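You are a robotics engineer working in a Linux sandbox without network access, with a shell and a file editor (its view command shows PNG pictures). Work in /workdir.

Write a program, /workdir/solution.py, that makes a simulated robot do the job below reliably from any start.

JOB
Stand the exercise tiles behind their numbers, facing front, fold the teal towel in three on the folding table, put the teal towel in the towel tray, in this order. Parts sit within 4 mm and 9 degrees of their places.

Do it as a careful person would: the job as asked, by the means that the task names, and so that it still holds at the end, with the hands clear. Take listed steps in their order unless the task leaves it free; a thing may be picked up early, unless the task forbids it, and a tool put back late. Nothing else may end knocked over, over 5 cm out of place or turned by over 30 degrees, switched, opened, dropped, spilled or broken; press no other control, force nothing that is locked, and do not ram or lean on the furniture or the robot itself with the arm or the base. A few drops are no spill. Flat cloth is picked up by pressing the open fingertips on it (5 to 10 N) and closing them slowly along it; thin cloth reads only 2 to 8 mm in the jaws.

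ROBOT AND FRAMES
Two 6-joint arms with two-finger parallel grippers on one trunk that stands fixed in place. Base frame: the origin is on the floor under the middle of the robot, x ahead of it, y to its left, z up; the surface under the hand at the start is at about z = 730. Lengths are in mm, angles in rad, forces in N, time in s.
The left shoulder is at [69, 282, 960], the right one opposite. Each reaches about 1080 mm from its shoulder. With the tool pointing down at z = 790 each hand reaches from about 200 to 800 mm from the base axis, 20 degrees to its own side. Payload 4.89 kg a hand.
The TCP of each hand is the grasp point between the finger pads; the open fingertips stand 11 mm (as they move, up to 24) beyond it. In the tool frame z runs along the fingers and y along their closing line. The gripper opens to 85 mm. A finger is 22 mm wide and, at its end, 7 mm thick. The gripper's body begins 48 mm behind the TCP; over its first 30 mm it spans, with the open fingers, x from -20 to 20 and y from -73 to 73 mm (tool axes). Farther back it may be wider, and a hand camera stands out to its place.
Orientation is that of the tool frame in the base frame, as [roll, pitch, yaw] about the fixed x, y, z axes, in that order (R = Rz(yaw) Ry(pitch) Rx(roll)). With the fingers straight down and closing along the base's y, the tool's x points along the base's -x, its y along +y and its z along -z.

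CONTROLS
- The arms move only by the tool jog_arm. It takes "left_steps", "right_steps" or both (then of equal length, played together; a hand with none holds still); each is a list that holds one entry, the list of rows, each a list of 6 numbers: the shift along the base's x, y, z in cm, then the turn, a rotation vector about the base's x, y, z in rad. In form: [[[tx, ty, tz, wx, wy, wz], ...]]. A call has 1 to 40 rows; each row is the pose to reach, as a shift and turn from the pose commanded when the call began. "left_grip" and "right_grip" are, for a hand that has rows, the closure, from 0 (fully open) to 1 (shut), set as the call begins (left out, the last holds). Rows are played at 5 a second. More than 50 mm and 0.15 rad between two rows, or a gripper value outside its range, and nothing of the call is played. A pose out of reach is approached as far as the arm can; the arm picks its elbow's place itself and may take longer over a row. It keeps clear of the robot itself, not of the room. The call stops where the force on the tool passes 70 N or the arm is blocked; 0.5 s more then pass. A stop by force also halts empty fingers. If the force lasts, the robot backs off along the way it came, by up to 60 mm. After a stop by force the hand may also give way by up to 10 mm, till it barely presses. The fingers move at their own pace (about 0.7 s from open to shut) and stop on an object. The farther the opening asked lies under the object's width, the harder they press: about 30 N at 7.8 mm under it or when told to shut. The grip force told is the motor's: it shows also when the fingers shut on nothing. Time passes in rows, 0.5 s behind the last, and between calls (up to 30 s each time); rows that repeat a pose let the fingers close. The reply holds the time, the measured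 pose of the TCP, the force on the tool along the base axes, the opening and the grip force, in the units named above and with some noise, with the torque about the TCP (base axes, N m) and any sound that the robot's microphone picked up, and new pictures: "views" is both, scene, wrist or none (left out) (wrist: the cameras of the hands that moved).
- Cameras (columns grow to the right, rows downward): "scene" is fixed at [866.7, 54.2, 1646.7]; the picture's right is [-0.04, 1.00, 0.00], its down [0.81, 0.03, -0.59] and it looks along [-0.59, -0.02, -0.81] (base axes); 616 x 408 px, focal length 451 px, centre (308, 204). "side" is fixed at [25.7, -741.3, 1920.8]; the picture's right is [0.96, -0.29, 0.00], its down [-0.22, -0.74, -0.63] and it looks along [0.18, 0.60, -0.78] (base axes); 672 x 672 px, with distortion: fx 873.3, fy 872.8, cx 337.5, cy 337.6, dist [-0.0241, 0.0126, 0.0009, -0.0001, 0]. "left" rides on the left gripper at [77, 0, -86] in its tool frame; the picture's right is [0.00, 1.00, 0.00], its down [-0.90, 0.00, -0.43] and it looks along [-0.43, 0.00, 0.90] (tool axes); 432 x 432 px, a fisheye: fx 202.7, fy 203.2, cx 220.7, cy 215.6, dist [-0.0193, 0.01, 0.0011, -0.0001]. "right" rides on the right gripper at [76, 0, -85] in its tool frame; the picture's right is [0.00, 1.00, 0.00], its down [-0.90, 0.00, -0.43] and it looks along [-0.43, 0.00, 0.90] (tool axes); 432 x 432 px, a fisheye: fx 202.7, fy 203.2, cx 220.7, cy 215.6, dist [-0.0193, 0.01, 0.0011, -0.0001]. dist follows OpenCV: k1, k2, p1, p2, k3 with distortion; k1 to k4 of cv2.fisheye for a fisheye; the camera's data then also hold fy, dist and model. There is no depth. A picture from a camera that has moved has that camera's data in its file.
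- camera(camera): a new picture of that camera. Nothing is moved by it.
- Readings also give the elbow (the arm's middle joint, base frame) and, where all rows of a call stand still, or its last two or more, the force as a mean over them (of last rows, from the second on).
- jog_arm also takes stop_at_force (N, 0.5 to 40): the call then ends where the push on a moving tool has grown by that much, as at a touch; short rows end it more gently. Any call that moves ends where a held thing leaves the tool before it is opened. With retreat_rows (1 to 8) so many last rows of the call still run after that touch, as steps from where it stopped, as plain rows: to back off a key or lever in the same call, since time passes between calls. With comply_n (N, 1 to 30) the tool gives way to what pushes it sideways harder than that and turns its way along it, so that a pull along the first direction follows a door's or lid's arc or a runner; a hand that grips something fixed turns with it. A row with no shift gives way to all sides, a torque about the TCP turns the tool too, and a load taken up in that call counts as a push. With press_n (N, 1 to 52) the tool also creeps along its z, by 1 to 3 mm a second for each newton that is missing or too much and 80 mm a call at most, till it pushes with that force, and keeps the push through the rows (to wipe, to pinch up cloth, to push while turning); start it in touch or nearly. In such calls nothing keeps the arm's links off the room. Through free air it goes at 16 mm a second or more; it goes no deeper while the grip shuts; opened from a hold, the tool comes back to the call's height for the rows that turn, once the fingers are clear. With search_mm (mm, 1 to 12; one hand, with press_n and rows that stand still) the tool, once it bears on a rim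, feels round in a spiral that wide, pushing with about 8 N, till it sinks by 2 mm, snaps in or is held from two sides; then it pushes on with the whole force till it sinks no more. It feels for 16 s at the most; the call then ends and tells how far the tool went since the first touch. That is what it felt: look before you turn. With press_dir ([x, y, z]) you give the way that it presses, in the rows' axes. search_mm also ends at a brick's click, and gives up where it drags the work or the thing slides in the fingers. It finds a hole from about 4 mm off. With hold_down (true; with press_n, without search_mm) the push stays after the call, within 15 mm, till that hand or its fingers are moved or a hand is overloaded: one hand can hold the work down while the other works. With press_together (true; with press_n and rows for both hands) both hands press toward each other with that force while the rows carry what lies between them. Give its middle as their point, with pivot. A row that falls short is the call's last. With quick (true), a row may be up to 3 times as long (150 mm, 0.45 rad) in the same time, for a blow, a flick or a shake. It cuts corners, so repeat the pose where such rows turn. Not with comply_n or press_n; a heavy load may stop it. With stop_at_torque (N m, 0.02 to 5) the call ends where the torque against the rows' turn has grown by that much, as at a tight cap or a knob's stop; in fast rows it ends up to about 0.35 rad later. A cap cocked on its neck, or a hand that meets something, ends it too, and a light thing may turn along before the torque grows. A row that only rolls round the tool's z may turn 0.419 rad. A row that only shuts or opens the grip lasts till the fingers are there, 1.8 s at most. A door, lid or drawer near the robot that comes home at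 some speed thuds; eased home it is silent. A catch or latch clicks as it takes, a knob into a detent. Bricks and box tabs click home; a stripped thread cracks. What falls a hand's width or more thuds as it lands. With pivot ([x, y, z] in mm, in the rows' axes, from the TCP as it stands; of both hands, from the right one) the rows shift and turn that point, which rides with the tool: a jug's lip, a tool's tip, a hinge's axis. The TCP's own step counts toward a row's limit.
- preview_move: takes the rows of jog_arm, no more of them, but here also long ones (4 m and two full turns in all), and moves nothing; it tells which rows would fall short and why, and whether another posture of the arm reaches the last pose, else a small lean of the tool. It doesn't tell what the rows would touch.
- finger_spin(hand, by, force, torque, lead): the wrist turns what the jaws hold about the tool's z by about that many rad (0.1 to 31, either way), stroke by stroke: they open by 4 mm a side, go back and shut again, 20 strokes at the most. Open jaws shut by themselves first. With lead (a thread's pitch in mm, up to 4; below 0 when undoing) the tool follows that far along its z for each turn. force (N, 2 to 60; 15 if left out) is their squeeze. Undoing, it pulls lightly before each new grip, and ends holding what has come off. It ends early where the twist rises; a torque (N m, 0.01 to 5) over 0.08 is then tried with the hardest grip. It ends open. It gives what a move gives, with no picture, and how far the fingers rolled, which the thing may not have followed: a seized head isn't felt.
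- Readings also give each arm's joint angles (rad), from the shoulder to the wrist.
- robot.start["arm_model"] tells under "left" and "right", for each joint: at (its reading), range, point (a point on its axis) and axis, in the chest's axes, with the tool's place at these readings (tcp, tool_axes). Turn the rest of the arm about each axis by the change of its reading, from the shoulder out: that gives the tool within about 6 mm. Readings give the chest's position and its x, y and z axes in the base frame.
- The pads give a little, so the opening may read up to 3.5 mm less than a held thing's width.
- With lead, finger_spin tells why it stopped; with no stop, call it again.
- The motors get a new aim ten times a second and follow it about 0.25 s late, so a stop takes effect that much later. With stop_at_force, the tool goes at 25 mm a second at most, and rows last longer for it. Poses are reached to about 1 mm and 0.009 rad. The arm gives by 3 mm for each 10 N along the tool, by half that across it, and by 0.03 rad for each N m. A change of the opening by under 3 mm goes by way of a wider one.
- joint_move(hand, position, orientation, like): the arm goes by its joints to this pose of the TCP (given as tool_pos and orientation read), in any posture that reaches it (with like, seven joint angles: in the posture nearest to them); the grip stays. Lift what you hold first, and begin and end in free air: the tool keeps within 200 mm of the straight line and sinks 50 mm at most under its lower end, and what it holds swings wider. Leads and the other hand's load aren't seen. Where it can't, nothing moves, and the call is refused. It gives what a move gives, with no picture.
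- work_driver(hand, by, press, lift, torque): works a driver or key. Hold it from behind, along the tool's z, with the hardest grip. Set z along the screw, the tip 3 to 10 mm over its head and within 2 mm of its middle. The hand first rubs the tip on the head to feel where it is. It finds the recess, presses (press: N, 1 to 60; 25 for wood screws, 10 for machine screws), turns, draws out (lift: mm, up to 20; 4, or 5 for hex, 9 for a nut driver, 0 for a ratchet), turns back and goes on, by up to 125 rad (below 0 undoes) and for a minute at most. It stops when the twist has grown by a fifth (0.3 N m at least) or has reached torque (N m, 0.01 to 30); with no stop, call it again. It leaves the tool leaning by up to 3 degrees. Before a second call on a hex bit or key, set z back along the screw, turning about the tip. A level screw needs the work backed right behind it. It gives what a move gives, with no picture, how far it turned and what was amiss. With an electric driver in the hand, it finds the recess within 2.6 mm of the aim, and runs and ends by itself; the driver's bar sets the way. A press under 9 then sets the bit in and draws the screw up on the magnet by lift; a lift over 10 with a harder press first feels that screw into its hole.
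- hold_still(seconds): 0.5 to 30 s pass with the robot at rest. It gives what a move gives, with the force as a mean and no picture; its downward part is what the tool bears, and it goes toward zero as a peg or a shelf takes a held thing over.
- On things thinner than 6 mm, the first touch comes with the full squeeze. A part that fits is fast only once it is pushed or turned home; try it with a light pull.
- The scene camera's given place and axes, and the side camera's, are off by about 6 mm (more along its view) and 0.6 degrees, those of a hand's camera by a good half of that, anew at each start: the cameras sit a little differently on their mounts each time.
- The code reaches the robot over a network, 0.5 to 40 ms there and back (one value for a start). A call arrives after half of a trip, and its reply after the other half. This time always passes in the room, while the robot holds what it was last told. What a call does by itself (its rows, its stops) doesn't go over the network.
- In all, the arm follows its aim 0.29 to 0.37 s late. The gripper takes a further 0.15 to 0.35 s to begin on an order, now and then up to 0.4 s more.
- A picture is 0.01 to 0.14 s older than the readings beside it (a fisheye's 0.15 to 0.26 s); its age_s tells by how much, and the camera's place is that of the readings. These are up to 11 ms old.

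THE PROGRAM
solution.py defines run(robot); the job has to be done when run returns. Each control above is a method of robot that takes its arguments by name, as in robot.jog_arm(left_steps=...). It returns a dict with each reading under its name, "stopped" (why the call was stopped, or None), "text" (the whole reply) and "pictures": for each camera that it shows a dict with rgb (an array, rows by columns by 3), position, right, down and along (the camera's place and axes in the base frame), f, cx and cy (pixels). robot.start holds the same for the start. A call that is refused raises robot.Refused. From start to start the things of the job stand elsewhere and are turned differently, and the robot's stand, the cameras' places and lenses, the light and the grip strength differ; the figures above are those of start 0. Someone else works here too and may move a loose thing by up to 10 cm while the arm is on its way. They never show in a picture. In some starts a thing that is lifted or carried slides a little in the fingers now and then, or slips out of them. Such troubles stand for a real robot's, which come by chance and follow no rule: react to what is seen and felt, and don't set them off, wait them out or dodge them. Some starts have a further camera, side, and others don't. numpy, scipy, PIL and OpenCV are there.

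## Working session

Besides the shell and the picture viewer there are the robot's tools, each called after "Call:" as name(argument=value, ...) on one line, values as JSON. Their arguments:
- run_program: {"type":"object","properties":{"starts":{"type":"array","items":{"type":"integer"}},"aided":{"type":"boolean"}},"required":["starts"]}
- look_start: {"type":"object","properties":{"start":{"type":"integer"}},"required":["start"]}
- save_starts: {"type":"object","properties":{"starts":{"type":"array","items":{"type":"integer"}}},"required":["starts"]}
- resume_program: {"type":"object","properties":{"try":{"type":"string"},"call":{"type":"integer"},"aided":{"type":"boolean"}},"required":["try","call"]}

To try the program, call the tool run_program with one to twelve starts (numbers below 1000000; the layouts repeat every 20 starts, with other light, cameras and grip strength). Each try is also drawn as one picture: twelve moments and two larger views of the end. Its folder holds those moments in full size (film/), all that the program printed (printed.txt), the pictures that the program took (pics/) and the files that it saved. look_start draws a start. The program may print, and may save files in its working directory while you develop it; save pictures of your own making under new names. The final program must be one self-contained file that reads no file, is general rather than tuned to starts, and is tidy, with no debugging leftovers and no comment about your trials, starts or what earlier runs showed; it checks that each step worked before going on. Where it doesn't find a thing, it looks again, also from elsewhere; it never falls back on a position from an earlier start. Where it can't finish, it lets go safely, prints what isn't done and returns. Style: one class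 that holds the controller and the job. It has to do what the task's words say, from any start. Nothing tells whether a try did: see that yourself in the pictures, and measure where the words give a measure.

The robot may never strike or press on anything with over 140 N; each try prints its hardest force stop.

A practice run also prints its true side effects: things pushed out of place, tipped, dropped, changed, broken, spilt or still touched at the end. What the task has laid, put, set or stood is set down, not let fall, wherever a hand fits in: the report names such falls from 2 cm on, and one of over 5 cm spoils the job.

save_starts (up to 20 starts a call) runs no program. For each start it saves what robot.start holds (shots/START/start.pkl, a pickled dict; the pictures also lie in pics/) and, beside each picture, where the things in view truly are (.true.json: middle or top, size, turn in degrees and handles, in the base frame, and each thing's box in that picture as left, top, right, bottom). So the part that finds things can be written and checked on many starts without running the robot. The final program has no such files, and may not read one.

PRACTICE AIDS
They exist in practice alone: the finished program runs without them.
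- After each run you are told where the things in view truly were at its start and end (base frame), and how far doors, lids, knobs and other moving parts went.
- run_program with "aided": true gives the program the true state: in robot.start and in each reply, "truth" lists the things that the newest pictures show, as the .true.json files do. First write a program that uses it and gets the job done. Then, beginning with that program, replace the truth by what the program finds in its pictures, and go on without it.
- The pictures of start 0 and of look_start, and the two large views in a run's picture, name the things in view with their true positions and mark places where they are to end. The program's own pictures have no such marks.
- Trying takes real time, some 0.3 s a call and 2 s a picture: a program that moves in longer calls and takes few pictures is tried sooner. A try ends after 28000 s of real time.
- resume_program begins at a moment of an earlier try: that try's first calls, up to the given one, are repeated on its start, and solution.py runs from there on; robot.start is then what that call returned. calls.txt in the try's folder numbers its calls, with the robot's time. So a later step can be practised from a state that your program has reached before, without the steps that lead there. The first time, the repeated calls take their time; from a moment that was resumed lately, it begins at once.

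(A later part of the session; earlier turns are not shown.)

```bash
cd /workdir && cat src/40_cloth_see.py src/50_towel.py src/60_main.py
```

```text
    # ------------------------------------------------------------------ towel and tray in pictures

    def chart(self, view, image, z):
        """An image laid out on the map of the table at height z; nan where the view shows nothing."""
        cells = np.stack(np.indices(MAP_SHAPE), -1) * MAP_CELL + MAP_ORIGIN
        pixels = self.project(view, np.concatenate([cells, np.full((*MAP_SHAPE, 1), z)], -1))
        shown = np.linalg.norm(pixels - [view["cx"], view["cy"]], axis=-1) < 205
        return np.where(shown & (pixels[..., 1] < view["cy"] + 20), self.sample(image, pixels), np.nan)

    def outlines(self, chart, least):
        """Outlines of where a chart is above this level, largest first."""
        mask = (cv2.GaussianBlur(np.nan_to_num(chart), (0, 0), 0.8) > least).astype(np.uint8)
        mask = cv2.morphologyEx(mask, cv2.MORPH_OPEN, np.ones((3, 3)))
        self.mask = mask  # DEBUG
        contours = cv2.findContours(mask, cv2.RETR_EXTERNAL, cv2.CHAIN_APPROX_NONE)[0]
        return [contour[:, 0, ::-1] * MAP_CELL + MAP_ORIGIN
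                for contour in sorted(contours, key=cv2.contourArea, reverse=True)]

    @staticmethod
    def area(outline):
        return cv2.contourArea(outline.astype(np.float32))

    @classmethod
    def box(cls, outline):
        """Middle, unit vector most nearly ahead, and size along and across it, of the tightest box."""
        middle, size, angle = cv2.minAreaRect(outline.astype(np.float32))
        quarters = round(angle / 90)
        ahead = cls.turn(UP, angle - 90 * quarters)[:2, 0]
        return np.array(middle), ahead, np.array(size[::-1] if quarters % 2 else size)

    @staticmethod
    def corners(outline):
        """The outline's pointed places, each with its edges, its place along the outline and a rating."""
        closed = np.vstack([gaussian_filter1d(outline, 1.5, axis=0, mode="wrap")] * 2)[:len(outline) + 1]
        run = np.r_[0, np.cumsum(np.linalg.norm(np.diff(closed, axis=0), axis=1))]
        rim = np.stack([np.interp(np.arange(0, run[-1], 2.0), run, closed[:, k]) for k in (0, 1)], 1)
        before, after = np.roll(rim, 12, 0) - rim, np.roll(rim, -12, 0) - rim
        sense = np.sign(cv2.contourArea(rim.astype(np.float32), oriented=True))
        angle = np.arctan2(sense * (after[:, 0] * before[:, 1] - after[:, 1] * before[:, 0]),
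                           np.sum(after * before, 1)) % (2 * np.pi)
        found = []
        for at in np.flatnonzero((angle == minimum_filter1d(angle, 21, mode="wrap")) & (angle < np.radians(135))):
            edges, anchors, bend = [], [], 0.0
            for way in (-1, 1):
                points = rim[(at + way * np.arange(4, 31)) % len(rim)]
                anchor = points[:16].mean(0)
                edge = np.linalg.svd(points[:16] - anchor)[2][0]
                edges.append(edge * np.sign(edge @ (points[15] - points[0])))
                anchors.append(anchor)
                bend += np.sqrt(np.mean(((points - anchor) @ [edge[1], -edge[0]]) ** 2))
            tip = anchors[0] + edges[0] * np.linalg.lstsq(np.transpose(edges), anchors[1] - anchors[0], rcond=None)[0][0]
            tip = rim[at] + (tip - rim[at]) * min(4.5 / (np.linalg.norm(tip - rim[at]) + 1e-9), 1)
            opening = np.degrees(np.arccos(np.clip(edges[0] @ edges[1], -1, 1)))
            found.append(dict(tip=tip, edges=edges, rim=rim, at=at,
                              flaw=max((opening - 90) / 8, (90 - opening) / 20) + bend / 5))
        return found

    @staticmethod
    def hem(corner, other):
        """The outline from one corner to another by the shorter way: its sense, its length and how much it winds."""
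        rim = corner["rim"]
        steps = (other["at"] - corner["at"] + len(rim) // 2) % len(rim) - len(rim) // 2
        points = rim[(corner["at"] + np.sign(steps) * np.arange(6, max(abs(steps) - 6, 12))) % len(rim)]
        course = np.unwrap(np.arctan2(*np.diff(gaussian_filter1d(points, 2, axis=0, mode="nearest"), axis=0).T))
        return int(steps > 0), 2.0 * abs(steps), np.abs(np.diff(course[::3])).sum()

    def teal(self, view):
        return self.chart(view, view["saturation"] * self.near_hue(view, TOWEL_HUE, 25) * (view["value"] > 0.05), CLOTH_Z)

    def spot_towel(self, views):
        """The outline of the largest thing that is teal in all the views that show it, or None."""
        outlines = self.outlines(np.fmin.reduce([self.teal(view) for view in views]), TEAL)
        return outlines[0] if outlines and self.area(outlines[0]) > 12000 else None

    def still_there(self, view, outline, place):
        """Whether the towel still has this outline round a place."""
        chart, cells = self.teal(view), ((outline - MAP_ORIGIN) / MAP_CELL)[:, ::-1].astype(np.int32)
        expected = cv2.fillPoly(np.zeros(MAP_SHAPE, np.uint8), [cells], 1) > 0
        near = np.linalg.norm(np.stack(np.indices(MAP_SHAPE), -1) * MAP_CELL + MAP_ORIGIN - place, axis=-1) < 90
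        wrong = (near & np.isfinite(chart) & ((chart > TEAL) != expected)).astype(np.uint8)
        self.log("still there", *[cv2.erode(wrong, np.ones((k, k))).sum() for k in (1, 3, 5, 7)])  # DEBUG
        return cv2.erode(wrong, np.ones((6, 6))).sum() < 30

    def spot_tray(self, view):
        """The tray's middle, the direction of its short side and whether all of it shows; or None."""
        chart = self.chart(view, view["chroma"] * self.near_hue(view, WOOD_HUE, 16), TRAY_RIM)
        for outline in self.outlines(chart, 0.16)[:5]:
            middle, ahead, size = self.box(outline)
            self.log("tray?", middle, ahead, size, self.area(outline) / size.prod())  # DEBUG
            if np.all(np.abs(size - TRAY) < [70, 25]) and self.area(outline) > 0.5 * size.prod():
                return middle, ahead, np.all(np.abs(size - TRAY) < 14)
        return None

    def spot_front(self, view):
        """The x of the table's near edge: where the dark floor gives way to its white top."""
        chart = self.chart(view, view["value"] - 2 * view["chroma"], TABLE_Z)
        last = int((self.tray[0][0] - TRAY[0] / 2 - MAP_ORIGIN[0]) / MAP_CELL)
        rise = np.diff(chart[:last + 1], axis=0)
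        shown = np.isfinite(rise)
        rise = np.where(shown, rise, 0).sum(1) / np.maximum(shown.sum(1), 100)
        return MAP_ORIGIN[0] + MAP_CELL * (gaussian_filter1d(rise, 1).argmax() + 0.5)

    # ------------------------------------------------------------------ towel

    def look_down(self, spot):
        return self.look_from("left", (spot[0], max(spot[1], -330), 1100), self.down([-1, 0]), 950)

    def find_tray(self):
        """Find the tray, and the table's near edge before it."""
        spots = [(380, 170), (450, 50), (450, 300), (330, 50), (330, 300), (560, 170), (400, -200)]
        for spot in ([self.tray[0]] if self.tray else []) + spots:
            for _ in range(3):
                view = self.look_down(spot)
                tray = self.spot_tray(view)
                if tray is None:
                    break
                middle, ahead, whole = tray
                if whole and np.linalg.norm(middle - spot) < 70:
                    self.tray = middle, ahead
                    self.front = self.front or self.spot_front(view)
                    self.log("tray", self.tray, "front", self.front)  # DEBUG
                    return
                spot = middle
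        raise self.Failed("the tray is not to be seen")

    def find_towel(self, near):
        """The towel's outline, from two places above it."""
        for spot in (near, (450, -200), (450, 100), (600, -300), (300, -300), (400, 350)):
            for _ in range(3):
                outline = self.spot_towel([self.look_down(np.add(spot, shift)) for shift in ((30, 90), (-30, -20))])
                if outline is None:
                    break
                middle, ahead, size = self.box(outline)
                self.log("towel", middle, ahead, size, round(self.area(outline)), round(self.area(outline) / size.prod(), 3))  # DEBUG
                if np.linalg.norm(middle - spot) < 90:
                    return outline
                spot = middle
        raise self.Failed("the towel is not to be seen")

    def bed(self):
        """The middle of the towel's near edge when it is laid: beside the other things, in reach of both hands."""
        side = min(self.tray[0][1] - TRAY[1] / 2, self.slot(6)[0][1] - 45, self.side)
        return np.array([max(self.front + 70, 345), side - 55 - WIDTH / 2])

    def choose_corners(self, outline, near=None):
        """The two corners, left and right, that look most like the ends of a short edge, near a place if given."""
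        def rating(pair):
            _, length, winding = self.hem(*pair)
            middle = (pair[0]["tip"] + pair[1]["tip"]) / 2
            return (pair[0]["flaw"] + pair[1]["flaw"] + min(abs(length - WIDTH + 8) / 12, 8) + winding
                    + (0 if near is None else np.linalg.norm(middle - near) / 40))

        corners = self.corners(outline)
        pairs = [pair for pair in itertools.combinations(corners, 2)
                 if np.linalg.norm(pair[0]["tip"] - pair[1]["tip"]) > 190]
        self.log("corners", *[(c["tip"].round().tolist(), round(float(c["flaw"]), 1)) for c in corners], sorted(round(float(rating(p)), 1) for p in pairs)[:3])  # DEBUG
        if not pairs:
            raise self.Missed("the towel shows no two corners")
        return sorted(min(pairs, key=rating), key=lambda corner: -corner["tip"][1] - 0.3 * corner["tip"][0])

    def bites(self, pair):
        """For each hand, where to pinch the edge between two corners, and the way into the cloth there."""
        bites = {}
        for hand, corner, other in zip(HANDS, pair, pair[::-1]):
            forward = self.hem(corner, other)[0]
            along, across = corner["edges"][forward], corner["edges"][1 - forward]
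            inward = self.unit(across - along * (across @ along))
            place = corner["tip"] + along * MARGIN + inward * (BITE - JAWS / 2)
            overhang = self.front + 14 + abs(inward[0]) * JAWS / 2 - place[0]
            bites[hand] = place + along * np.clip(overhang / max(along[0], 0.3), 0, 90), inward
        return bites

    def grip_for(self, hand, bite, goal, spin=0.0):
        """The upright axes for a bite that best let the wrist go on to a goal, turning by spin degrees."""
        def strain(axes):
            turned = self.turn(UP, spin) @ axes
            heading, roll = self.heading(hand, (*bite[0], TABLE_Z), axes)
            reached, last_roll = self.heading(hand, (*goal[:2], TABLE_Z), turned)
            facing_other = turned[1, 0] * SIDE[hand] < -0.5
            return max(abs(roll), abs(last_roll)) + abs(reached - heading - spin) + 30 * facing_other

        return min((self.down(side * np.cross(UP, [*bite[1], 0])) for side in (-1, 1)), key=strain)

    def pinch(self, bites, grips, outline=None, layers=1):
        """Press the fingertips on the cloth and close them along it.

        A flat towel's outline, if given, is checked once more from close by. On several layers
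        the hands tip their outer fingers down to the table, and the inner ones stay in place.
        """
        jaws, tip, shift = (JAWS, 0, 0) if layers == 1 else (STACK_JAWS, -8, STACK_JAWS / 5)
        paths = {}
        for hand, (place, inward) in bites.items():
            middle, inward = np.array([*place, TABLE_Z + TIP]), np.r_[inward, 0]
            axes = self.lean(hand, middle, self.turn(np.cross(UP, inward), tip) @ grips[hand], inward)
            paths[hand] = [(middle + UP * height, axes) for height in (190, 70, 10)]
        if not self.reaches(paths):
            raise self.Missed("the towel lies out of the hands' reach")
        self.travel({hand: path[:1] for hand, path in paths.items()}, rest=0, opening=jaws, exact=False)
        self.travel({hand: path[1:2] for hand, path in paths.items()}, rest=3)
        if outline is not None and not self.still_there(self.look("left"), outline, bites["left"][0]):
            raise self.Missed("the towel has moved")
        self.travel({hand: path[2:] for hand, path in paths.items()}, step=6, stop_at_force=10)
        press = dict(press_n=7, press_dir=[0, 0, -1])
        self.stay(bites, 10, **press)
        for opening in (jaws / 2, 0):
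            self.travel({hand: [(self.place(hand) + np.r_[bites[hand][1], 0] * shift, None)] for hand in bites},
                        step=6, opening=opening, exact=False, **press)
        self.snap("pinched")  # DEBUG
        if not all(self.holds(hand) for hand in bites):
            raise self.Missed("the fingers got no cloth")

    def holds(self, hand):
        return 1.5 < self.opening(hand) < 27 and self.state[hand + "_grasp_force"] > 5

    def carry(self, grips, stations, span, **options):
        """Take the middle between the hands through stations (x, y, z); span runs from the right hand to the left."""
        paths = {}
        for hand in grips:
            places = [np.array(station, float) + np.r_[span, 0] * SIDE[hand] / 2 for station in stations]
            paths[hand] = [(place, self.lean(hand, place, grips[hand])) for place in places]
        return self.travel(paths, **{"step": 18, **options})

    def release(self, hands=HANDS):
        """Open the hands, take them straight up, and make room for the left one to look."""
        self.stay(hands, 4, opening=34)
        self.travel({hand: [(self.place(hand) * [1, 1, 0] + UP * max(self.place(hand)[2], 900), None)]
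                     for hand in hands}, step=20, rest=0, exact=False)
        self.snap("released")  # DEBUG
        self.park("right")

    def hang(self, bites, spot, outline):
        """Lift the towel by two bites and draw them taut, the left one at a spot; the hands' axes and span."""
        line = bites["left"][0] - bites["right"][0]
        twist, span = 90 - self.bearing(line), np.linalg.norm(line) - 4
        self.log("hang", spot, bites, twist, span)  # DEBUG
        goals = {"left": spot, "right": spot - [0, span, 0]}
        spins = {hand: twist + (90 - self.bearing(bites[hand][1]) - twist) % 180 - 90 for hand in HANDS}
        grips = {hand: self.grip_for(hand, bites[hand], goals[hand], spins[hand]) for hand in HANDS}
        self.pinch(bites, grips, outline)
        self.travel({hand: [(self.place(hand) + UP * 90, None)] for hand in HANDS}, step=20, rest=0, exact=False)
        start, end = (self.place("left") + self.place("right")) / 2, (goals["left"] + goals["right"]) / 2
        paths = {hand: [] for hand in HANDS}
        for share, hand in itertools.product((1 / 3, 2 / 3, 1), HANDS):
            place = start + (end - start) * share + self.turn(UP, twist * (share - 1))[:, 1] * SIDE[hand] * span / 2
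            paths[hand].append((place, self.lean(hand, place, self.turn(UP, spins[hand] * share) @ grips[hand])))
        self.travel(paths, step=25, exact=False)
        self.touch("right", spot - [0, max(LENGTH + 20, span), 0], force=3, step=3, exact=False)
        if not all(self.holds(hand) for hand in HANDS):
            raise self.Slipped("a hand has lost the towel")
        grips = {hand: self.turn(UP, spins[hand]) @ grips[hand] for hand in HANDS}
        return grips, self.place("left")[1] - self.place("right")[1] - 4

    def lay_out(self, outline, neat):
        """Lift the towel by two corners and lay it down open.

        If they are the ends of a short edge, that third is folded back and True is returned.
        A towel that was not neat before hangs askew, and gets more room.
        """
        x, y = self.bed() + ([0, 0] if neat else [8, -25])
        left, top = y + WIDTH / 2 - MARGIN, TIP + LENGTH - BITE + (30 if neat else 50)
        bites = self.bites(self.choose_corners(outline, (x, y) if neat else None))
        grips, span = self.hang(bites, np.array([x - 75, left, TABLE_Z + top]), outline if neat else None)
        self.log("span", span)  # DEBUG
        self.snap("hanging")  # DEBUG
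        short = span < WIDTH + 20
        if short:
            end = 193 if neat else 165
            path = [(-75, top)] * 6 + [(265, 270), (300, 170), (end + 55, 130), (end + 15, 80), (end, 40)]
        else:
            path = [(280, 380), (280, 290), (150, 170), (40, 70), (10, 40)]
        self.carry(grips, [(x + ahead, left - span / 2, TABLE_Z + up) for ahead, up in path], (0, span), exact=False)
        self.release()
        return short

    def draw_out(self, hand):
        """Lay down a towel that hangs from one hand, drawn out along the table."""
        x, y = self.bed()
        self.park("left" if hand == "right" else "right")
        if hand == "right":
            path = [(x + 90, y + 120, 600), (x + 90, y + 120, 560), (x + 90, -570 + min(y + 300, 0), 40)]
        else:
            path = [(x, y + 60, 520), (x + 250, y + 100, 40)]
        here = self.place(hand)
        path = [(*here[:2], max(here[2] - TABLE_Z, 450))] + path
        self.carry({hand: self.down([-1, 0])}, np.add(path, UP * TABLE_Z), (0, 0), step=25, exact=False)
        self.release([hand])

    def fetch(self, outline, choice):
        """Lift the towel by one of its corners, so that it falls open, and lay it on the free part of the table."""
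        inside = outline.astype(np.float32)
        bites = [(corner["tip"] + way * 34, way) for corner in sorted(self.corners(outline), key=lambda c: c["flaw"])
                 for way in [self.unit(np.sum(corner["edges"], 0))]]
        bites = [bite for bite in bites if bite[0][0] > self.front + 35
                 and cv2.pointPolygonTest(inside, bite[0].tolist(), True) > 8]
        bites.append((self.box(outline)[0], np.array([0.0, 1.0])))
        bite = bites[choice % len(bites)]
        self.park("left")
        self.pinch({"right": bite}, {"right": self.grip_for("right", bite, bite[0])})
        self.draw_out("right")

    def fold_over(self, outline):
        """Fold the near third over the other two."""
        middle, ahead, size = self.box(outline)
        bites = self.bites(self.choose_corners(outline, middle - ahead * size[0] / 2))
        grips = {hand: self.grip_for(hand, bites[hand], bites[hand][0] + ahead * 260) for hand in HANDS}
        self.pinch(bites, grips, outline)
        start = (self.place("left") + self.place("right"))[:2] / 2
        span = self.across(ahead) * (np.linalg.norm(self.place("left") - self.place("right")) - 2)
        end = middle + ahead * (size[0] / 2 - 38)
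        arc = [(0, 10), (0.03, 30), (0.15, 75), (0.35, 110), (0.55, 115), (0.8, 90), (0.95, 55), (1, 33)]
        stations = [(*start + (end - start) * share, TABLE_Z + TIP + height) for share, height in arc]
        try:
            self.carry(grips, stations, span, step=15, exact=False)
        except self.Slipped:
            reached = (self.place("left") + self.place("right"))[0] / 2
            self.carry(grips, [at for at in stations[:0:-1] if at[0] < reached] + stations[:1], span, exact=False)
            raise self.Missed("a corner slipped out of the fingers")
        self.release()

    def put_in_tray(self, outline):
        """Take the folded towel by its two ends, held taut, and set it down in the tray."""
        middle, ahead, size = self.box(outline)
        goal, across = self.tray[0] + self.tray[1] * 8, self.across(ahead)
        half = size[1] / 2 - STACK_BITE + STACK_JAWS / 2
        bites = {hand: (middle + across * SIDE[hand] * half, -across * SIDE[hand]) for hand in HANDS}
        grips = {hand: self.grip_for(hand, bites[hand], goal + across * SIDE[hand] * half) for hand in HANDS}
        self.pinch(bites, grips, outline, layers=3)
        span = np.linalg.norm(self.place("left") - self.place("right")) - 3
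        start = (self.place("left") + self.place("right"))[:2] / 2
        spin = self.turn(UP, self.bearing(self.tray[1]) - self.bearing(ahead))
        ends = {"left": ({hand: spin @ grips[hand] for hand in HANDS}, goal, self.across(self.tray[1]) * span),
                "right": (grips, start, across * span)}
        high, leader = TRAY_RIM + 95, "left"
        try:
            self.carry(grips, [(*start, high)], across * span, step=12, rest=0, exact=False)
            self.carry(ends["left"][0], [(goal[0], start[1], high), (*goal, high)], ends["left"][2], step=25)
        except self.Slipped:
            leader = "left" if self.holds("left") else "right"  # the loose end has to trail
            grips, goal, line = ends[leader]
            self.carry(grips, [(self.tray[0][0], self.place("left")[1] - span / 2, high), (*goal, high)], line)
        grips, goal, line = ends[leader]
        self.carry(grips, [(*goal, TRAY_RIM + 45)], line, step=15, rest=3, exact=False)
        self.carry(grips, [(*goal, TRAY_FLOOR + TIP + 7)], line, step=5, stop_at_force=6, exact=False)
        self.release()

    def has_shape(self, outline, length, slack):
        """Whether the outline is a rectangle of this length by the towel's width."""
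        _, _, size = self.box(outline)
        return (abs(size[0] - length) < slack and abs(size[1] - WIDTH - 3) < slack + 2
                and self.area(outline) > (size[0] - slack - 2) * (size[1] - slack))

    def in_tray(self, outline):
        middle, ahead = self.tray
        return np.all(np.abs((outline - middle) @ np.c_[ahead, self.across(ahead)]) < TRAY / 2 - 3)

    def stow_towel(self):
        """Fold the towel and put it in the tray, looking after each move at what it has brought about."""
        self.find_tray()
        outline = self.find_towel(self.bed() + [30, 100])
        folds, opened, setbacks = 0, False, 0
        for attempt in range(24):
            slack, expected = 8 + attempt, self.bed() + [WIDTH / 2, 0]
            self.o = outline; self.mark(f"step{attempt}")  # DEBUG
            self.log("STEP", attempt, "folds", folds, "opened", opened, "setbacks", setbacks)  # DEBUG
            try:
                if folds == 2 and self.has_shape(outline, LENGTH / 3 + 5, slack + 4):
                    self.done.add("fold")
                    self.find_tray()
                    if self.in_tray(outline):
                        return
                    self.put_in_tray(outline)
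                    expected = self.tray[0]
                elif folds == 1 and self.has_shape(outline, LENGTH * 2 / 3 + 6, slack):
                    self.fold_over(outline)
                    folds = 2
                elif setbacks % 3 == 2 or folds == 2:
                    self.done.discard("fold")
                    folds, opened, setbacks = 0, False, setbacks // 3 * 3 + 2
                    self.fetch(outline, attempt % 3)
                    setbacks += 1
                else:
                    neat = opened and self.area(outline) > 0.52 * LENGTH * WIDTH
                    folds, opened, setbacks = 0, False, setbacks + (not neat and attempt > 0)
                    opened = self.lay_out(outline, neat)
                    folds = int(opened and neat)
            except self.Missed as trouble:
                self.log("missed", trouble)  # DEBUG
                self.release()
            except self.Slipped as trouble:
                self.log("slipped", trouble)  # DEBUG
                self.let_down()
            outline = self.find_towel(expected)
        raise self.Failed("the towel does not come to lie as it should")

    def let_down(self):
        for hand in HANDS:
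            if self.holds(hand):
                return self.draw_out(hand)
        return self.release()

    # ------------------------------------------------------------------ the whole job

    def give_up(self):
        """Set down whatever the hands hold, and open them."""
        holding = [hand for hand in HANDS if self.holds(hand)]
        if holding:
            drop = min(self.place(hand)[2] for hand in holding) - TABLE_Z - TIP - 10
            self.travel({hand: [(self.place(hand) - UP * drop, None)] for hand in holding},
                        step=5, stop_at_force=4, exact=False)
            self.release(holding)

    def run(self):
        try:
            self.stand_tiles()
            self.done.add("tiles")
            self.stow_towel()
            self.done.add("tray")
            if self.stray_tiles():
                self.done.discard("tiles")
                self.stand_tiles()
                self.done.add("tiles")
        except (self.Failed, self.Missed, self.Slipped, self.robot.Refused) as trouble:
            print(f"Stopped: {trouble}.")
        for step in (self.give_up, lambda: self.park("right"), lambda: self.park("left")):
            with contextlib.suppress(self.Failed, self.Slipped, self.robot.Refused):
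                step()
        missing = [words for step, words in STEPS.items() if step not in self.done]
        print(f"Not done: {'; '.join(missing)}." if missing else "The job is done.")


def run(robot):
    Job(robot).run()
```

```bash
cd /workdir && cat lg.sh; ls runs/023_start11 runs/023_start11/pics | head -60; ./lg.sh 023_start11 0 400 | grep -v "jog\|look" | tail -50
```

```text
#!/bin/bash
# lg.sh run from [to]: compact log
awk -v a=$2 -v b=${3:-99999} '{n=substr($1,2)+0; if(n>=a&&n<=b) print}' runs/$1/log.txt | sed 's/  */ /g; s/\[ /[/g; s/ \]/]/g; s/stopped in row//; s/the force on the tool changed by as much.*/TOUCH/; s/ g[0-9.]* / /g' | cut -c1-${4:-210}
runs/023_start11:
calls.txt
film
film.png
log.txt
pics
printed.txt
solution.py

runs/023_start11/pics:
000_left.json
000_left.png
000_right.json
000_right.png
000_scene.json
000_scene.png
000_side.json
000_side.png
003_left.json
003_left.png
006_left.json
006_left.png
008_left.json
008_left.png
011_left.json
011_left.png
013_left.json
013_left.png
016_left.json
016_left.png
018_left.json
018_left.png
026_left.json
026_left.png
040_left.json
040_left.png
042_left.json
042_left.png
050_left.json
050_left.png
066_left.json
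066_left.png
069_left.json
069_left.png
077_left.json
077_left.png
090_left.json
090_left.png
093_left.json
093_left.png
100_left.json
100_left.png
115_left.json
115_left.png
117_left.json
117_left.png
124_left.json
124_left.png
137_left.json
137_left.png
[45 72.2] gap [-2.55 -0.88 11.75] -0.33457046265841334
[46 73.7] gap [-1.31 -0.92 11.45] 0.93597834871363
[47 75.2] gap [0.01 -0.95 9.02] -0.11079857685842444
[48 76.7] gap [-0.11 -0.95 5.83] -0.18238716398656882
[49 78.2] in [1.14 -0.83 0.2]
[53 84.4] tile 3 [666.56 244.2 777.] 1.0
[55 86.2] check [-0.42 -0.16 -0.] 0.9
[61 98.0] over slot 3 stand [1.47 -0.89 -0.] 0.75
[61 98.0] held [-0.08 -0. -0.12] -0.1760937016698857 1.0 at [549.44 50.75 807.92] [([549.0, 50.0, 808.0], 0)]
[64 103.4] gap [-2.52 0.2 11.93] -0.6708038899937593
[65 104.9] gap [-2.12 -0.14 11.92] 0.803786311763806
[66 106.4] gap [-1.53 -0.61 11.94] 0.05110287646288956
[67 107.9] gap [-0. -0.55 6.31] -0.21979830659548638
[68 109.4] in [-0.09 -0.61 1.12]
[72 114.8] tile 4 [647.65 -19.94 777.] 1.0
[74 116.6] check [-0.16 -0.05 -0.] 0.875
[80 126.9] over slot 4 stand [-0.06 0.02 -0.] 0.78125
[80 126.9] held [-0.09 0. 0.53] -0.6786125049796475 1.0 at [544.45 -3.55 806.27] [([545.0, -4.0, 807.0], 0)]
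[83 132.4] gap [-2.7 0.82 12.13] -0.3810218182364449
[84 133.9] gap [-2.06 0.82 12.13] -0.29690000416767437
[85 135.4] gap [-1.52 0.59 11.93] -0.5067968844096409
[86 136.9] gap [-0.36 -0.41 10.41] 0.07658270192773388
[87 138.4] gap [0.58 -0.06 5.92] 0.14028630330230007
[88 139.9] in [0.51 0.45 1.26]
[92 146.2] tile 5 [663.77 191.53 777.] 1.0
[94 147.9] check [-0.07 0.38 0.] 0.875
[100 160.4] over slot 5 stand [0.2 -0.35 -0.] 0.75
[100 160.4] held [-0.04 0. -0.26] 0.06278610153934738 1.0 at [537.62 -56.33 809.86] [([537.0, -57.0, 810.0], 0)]
[103 165.2] gap [-2.14 -0.67 12.25] 0.4839855988695926
[104 166.7] gap [-1.9 -0.66 12.07] -0.4878735241309989
[105 168.2] gap [-0.81 -0.85 9.15] -0.20419434140446616
[106 169.8] gap [-0.53 -0.73 5.66] 0.7849794803966741
[107 171.4] in [-0.15 -1.11 0.31]
[111 177.5] tile 6 [655.61 86.17 777.] 1.0
[113 179.2] check [-0.69 -0.77 -0.] 0.9
[119 191.3] over slot 6 stand [0.24 -0.57 -0.] 0.6666666666666666
[119 191.3] held [0.33 0. -0.42] 1.2484195936539666 1.0 at [528.77 -111.34 810.52] [([529.0, -112.0, 810.0], 0)]
[122 196.5] gap [-4. -0.89 12.36] -0.5146719582340944
[123 198.0] gap [-4.02 -1.05 12.36] 2.6632654717847153
[124 199.6] gap [-3.4 -1.04 11.99] 0.9231762253517893
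[125 201.1] gap [-2.64 -0.85 12.19] 0.4290094184018898
[126 202.6] gap [-0.37 -0.38 9.86] -0.27485589320901244
[127 204.1] gap [-0.76 -0.12 5.17] -0.4774105957120173
[128 205.4] in [-0.85 -0.25 1.94]
[132 212.0] tile 7 [660.05 139.16 777.] 1.0
[134 213.8] check [-0.27 -0.41 -0.] 0.9
[140 226.7] over slot 7 stand [-0.72 -0.43 -0.] 0.46875
[147 238.4] stand [563.83 -25.52 756.22] [-0.16 -0.99 0.] 0.16964285714285715 [-0.07 -0.05 -2.94 -0.15 -0.27 -0.03]
[153 249.8] stand [552.87 -72.92 756.05] [-0.14 -0.99 0.] 0.10267857142857142 [-0.07 -0.05 -2.94 -0.15 -0.27 -0.03]
[162 271.9] snap released ([[349, -277, 733], [418, -353, 737], [436, -131, 743], [172, -191, 733]], 804.0, 0.33)
```

```bash
cd /workdir && cat runs/023_start17/log.txt | grep -v "jog\|look" | tail -70 | cut -c1-330
```

```text
[163 236.3] hang [ 278.   -275.28 1218.  ] {'left': (array([ 472.11, -194.94]), array([-0.09, -1.  ])), 'right': (array([ 269.3 , -215.02]), array([ 0.71, -0.71]))} 84.34689014346546 199.7978655911301
[164 236.3]   preview left hand would fall short: row 9 (row 9: joint 6 at its end (1 is at the shoulder); short by 23.0 mm and 0.768 rad; another posture of the arm reaches the last pose)
[164 236.3] missed the towel lies out of the hands' reach
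[167 238.9] snap released ([[399, -327, 733], [468, -402, 737], [486, -181, 743], [222, -241, 733]], 804.0, 0.33)
[172 243.4] towel [ 399. -291.] [1. 0.] [202. 230.] 34136 0.735
[176 247.7] towel [ 364.19 -292.44] [1.   0.06] [269.83 233.45] 42754 0.679
[176 247.7] mark step2
[176 247.7] STEP 2 folds 0 opened False setbacks 1
[176 247.7] corners ([449.0, -404.0], 4.6) ([504.0, -370.0], 2.6) ([487.0, -183.0], 2.6) ([223.0, -244.0], 0.8) [6.2, 10.7, 14.9]
[176 247.7] hang [ 278.   -275.28 1218.  ] {'left': (array([ 472.64, -195.7 ]), array([-0.05, -1.  ])), 'right': (array([ 269.47, -214.54]), array([ 0.72, -0.7 ]))} 84.70123099148405 200.04039289174685
[177 247.7]   preview left hand would fall short: row 9 (row 9: joint 6 at its end (1 is at the shoulder); short by 24.0 mm and 0.82 rad; another posture of the arm reaches the last pose)
[177 247.7] missed the towel lies out of the hands' reach
[180 250.3] snap released ([[399, -327, 733], [468, -402, 737], [486, -181, 743], [222, -241, 733]], 804.0, 0.33)
[185 254.8] towel [ 399. -291.] [1. 0.] [202. 230.] 34160 0.735
[189 259.2] towel [ 364.27 -292.36] [1.   0.06] [270.22 233.05] 42876 0.681
[189 259.2] mark step3
[189 259.2] STEP 3 folds 0 opened False setbacks 2
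[191 264.6]   preview every row is in reach
[198 279.8] snap pinched ([[399, -327, 733], [468, -402, 737], [459, -196, 732], [222, -240, 733]], 804.0, 0.34)
[204 296.7] snap released ([[442, -276, 739], [456, -427, 732], [434, -695, 753], [366, -521, 733]], 775.0, 0.42)
[209 305.9] towel [ 431.08 -478.83] [ 0.99 -0.13] [212.95 449.7 ] 54446 0.569
[213 309.4] towel [ 433.   -477.84] [ 0.99 -0.13] [213.35 448.05] 54468 0.57
[213 309.4] mark step4
[213 309.4] STEP 4 folds 0 opened False setbacks 3
[213 309.4] corners ([317.0, -527.0], 1.2) ([437.0, -707.0], 0.5) ([526.0, -262.0], 2.1) ([440.0, -277.0], 0.2) ([396.0, -395.0], 5.2) [8.2, 9.2, 15.2]
[213 309.4] hang [ 278.   -275.28 1218.  ] {'left': (array([ 455.56, -287.73]), array([0.98, 0.21])), 'right': (array([ 334.56, -520.94]), array([ 0.88, -0.47]))} 27.422962351088778 258.7399527426511
[214 309.4]   preview every row is in reach
[221 329.4] snap pinched ([[455, -283, 756], [456, -427, 732], [433, -696, 749], [352, -514, 731]], 775.0, 0.43)
[221 329.4] missed the fingers got no cloth
[224 334.6] snap released ([[438, -273, 745], [456, -427, 732], [433, -696, 749], [364, -521, 733]], 775.0, 0.44)
[229 344.8] towel [ 428.17 -479.42] [ 0.99 -0.12] [216.39 448.91] 57228 0.589
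[233 348.1] towel [ 429.79 -478.25] [ 0.99 -0.13] [215.21 446.83] 56756 0.59
[233 348.1] mark step5
[233 348.1] STEP 5 folds 0 opened False setbacks 4
[233 348.1] corners ([314.0, -526.0], 3.1) ([435.0, -707.0], 0.8) ([518.0, -262.0], 3.1) ([437.0, -274.0], 0.7) ([390.0, -396.0], 5.5) [10.5, 12.1, 16.2]
[233 348.1] hang [ 278.   -275.28 1218.  ] {'left': (array([ 451.54, -286.66]), array([0.99, 0.1 ])), 'right': (array([ 331.4 , -518.45]), array([ 0.91, -0.42]))} 27.398367104893453 257.0844859976932
[234 348.1]   preview every row is in reach
[241 368.5] snap pinched ([[452, -271, 747], [456, -427, 732], [421, -693, 746], [346, -514, 731]], 774.0, 0.44)
[245 384.0] slipped a hand has lost the towel
[251 389.1] snap released ([[277, -258, 1206], [216, -243, 923], [242, -277, 733], [241, -406, 800]], 1207.0, 0.08)
[256 397.8] towel [ 559.83 -333.54] [1.   0.02] [506.17 212.39] 67784 0.631
[256 397.8] mark step6
[256 397.8] STEP 6 folds 0 opened False setbacks 5
[258 403.2]   preview every row is in reach
[265 416.7] snap pinched ([[438, 538, 1054], [435, 421, 786], [337, 284, 757], [592, 362, 747]], 1054.0, 0.29)
[265 416.7] missed the fingers got no cloth
[268 421.4] snap released ([[422, 629, 733], [439, 417, 747], [337, 284, 757], [592, 362, 747]], 808.0, 0.4)
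[277 435.7] towel [508.6  372.03] [0.75 0.66] [245.53  96.33] 13678 0.578
[281 442.9] towel [421.98 466.98] [0.96 0.28] [288.41 303.14] 52702 0.603
[285 447.7] towel [432.09 463.36] [0.97 0.22] [277.75 318.58] 53430 0.604
[285 447.7] mark step7
[285 447.7] STEP 7 folds 0 opened False setbacks 5
[287 449.3]   preview every row is in reach
[294 470.7] snap pinched ([[422, 630, 733], [428, 404, 746], [350, 302, 733], [588, 356, 749]], 804.0, 0.41)
[300 491.8] snap released ([[513, -219, 733], [364, -378, 737], [483, -687, 758], [541, -412, 758]], 773.0, 0.39)
[305 500.9] towel [ 447.83 -462.61] [ 1.   -0.05] [182.56 483.17] 49882 0.566
[305 500.9] mark step8
[305 500.9] STEP 8 folds 0 opened False setbacks 6
[305 500.9] corners ([485.0, -709.0], 1.8) ([513.0, -221.0], 2.5) ([379.0, -348.0], 1.5) [14.6, 18.5]
[305 500.9] hang [ 278.   -275.28 1218.  ] {'left': (array([ 384.51, -366.51]), array([ 0.89, -0.45])), 'right': (array([ 482.86, -689.94]), array([0.66, 0.75]))} -16.914908529105148 334.05411179884896
[306 500.9]   preview every row is in reach
[313 521.4] snap pinched ([[516, -220, 733], [373, -382, 741], [486, -691, 745], [547, -422, 753]], 775.0, 0.38)
[317 531.7] slipped a hand has lost the towel
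[323 537.0] snap released ([[331, -251, 914], [271, -293, 1191], [365, -306, 852], [238, -329, 732]], 1212.0, 0.12)
[328 545.5] towel [ 559.66 -329.29] [ 1.   -0.01] [518.52 165.97] 56520 0.657
[328 545.5] mark step9
[328 545.5] STEP 9 folds 0 opened False setbacks 7
[328 545.5] corners ([297.0, -373.0], 3.1) ([819.0, -415.0], 1.2) ([805.0, -320.0], 3.4) ([738.0, -301.0], 2.9) ([554.0, -251.0], 9.0) [15.8, 16.6, 19.2]
[328 545.5] hang [ 278.   -275.28 1218.  ] {'left': (array([ 806.17, -401.  ]), array([0.09, 1.  ])), 'right': (array([ 311.  , -360.76]), array([0.04, 1.  ]))} 94.64581553545229 492.8049030346415
[329 545.5]   preview left hand would fall short: row 3, 4, 5, 6, 7, 8, 9, 10 (row 3: joint 3 at its end (1 is at the shoulder); short by 6.0 mm and 0.07 rad; no clear posture reaches the last pose from here)
```

```bash
cd /workdir && ./lg.sh 023_start11 134 400 330; ls runs/023_start11/pics | grep png | tail -12
```

```text
[134 213.8] look left
[134 213.8] check [-0.27 -0.41 -0.] 0.9
[135 216.6] jog l [662.1 139.5 804.6] F[-0.5 0.2 0.5] w31.5 
[136 217.9] jog l [660. 139.4 802.5] F[-0.01 0.02 0.07] w31.5 
[137 220.5] jog l [660.1 139.5 802.5] F[0.09 0.08 0.22] w8.0 
[138 221.8] jog l [660.2 138.9 834.7] F[0.2 0.9 -0.6] w8.0 
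[139 226.7] jog l [516.3 -162.1 834.] F[-0.32 0.07 -0.21] w8.0 
[140 226.7] look left
[140 226.7] over slot 7 stand [-0.72 -0.43 -0.] 0.46875
[141 228.6] jog l [518. -162.4 922.5] F[-0.34 0.34 0.16] w8.0 
[142 232.1] jog l [568.1 -1.8 954.8] F[0. 0.3 0.04] w8.0 
[143 232.1] look left
[144 234.8] jog l [580.7 167. 1063.1] F[-0.26 0.47 0.14] w8.0 
[145 234.8] look left
[146 238.4] jog l [559.2 55.7 875.8] F[2.01 6.39 21.09] w8.0 
[147 238.4] look left
[147 238.4] stand [563.83 -25.52 756.22] [-0.16 -0.99 0.] 0.16964285714285715 [-0.07 -0.05 -2.94 -0.15 -0.27 -0.03]
[148 242.2] jog l [553.1 -102. 1024.9] F[-0.12 -0.06 -0.07] w8.0 
[149 242.2] look left
[150 246.1] jog l [681.1 352.8 1035.5] F[-0.26 0.53 -0.26] w8.0 
[151 246.1] look left
[152 249.8] jog l [542. 8.2 875.7] F[1.78 9.49 25.58] w8.0 
[153 249.8] look left
[153 249.8] stand [552.87 -72.92 756.05] [-0.14 -0.99 0.] 0.10267857142857142 [-0.07 -0.05 -2.94 -0.15 -0.27 -0.03]
[154 253.6] jog l [424.4 250.3 1051.2] F[-0.35 0.38 -0.01] w8.0 
[155 253.6] look left
[156 257.1] jog l [700.8 1.8 1013.7] F[0.5 -0.15 -0.05] w8.0 
[157 257.1] look left
[158 266.0] jog l [6.992e+02 -4.000e-01 8.148e+02] F[-0.8 -0.4 0.] w8.0 
[159 267.9] jog l [6.982e+02 -3.000e-01 7.918e+02] F[0.7 -0.3 0.1] w8.0  7 (left hand): TOUCH
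[160 270.0] jog l [6.987e+02 -5.000e-01 7.919e+02] F[-0.17 0.25 0.18] w33.8 
[161 271.9] jog l [6.981e+02 4.000e-01 9.008e+02] F[0.8 -0.3 0.5] w33.8 
[162 271.9] snap released ([[349, -277, 733], [418, -353, 737], [436, -131, 743], [172, -191, 733]], 804.0, 0.33)
[163 272.9] jog r [449.8 -559.1 1060.] F[-1.2 -0.8 0.2] w85.3 
[164 273.8] jog r [450.6 -560.9 1059.7] F[-0.4 -0.8 -0.4] w85.3 
[165 278.1] jog l [451.2 540.6 1060.2] F[0.4 0.9 -0.1] w33.8 
161_left.png
163_left.png
170_left.png
174_left.png
176_left.png
178_left.png
181_left.png
183_left.png
185_left.png
187_left.png
190_left.png
196_scene.png
```

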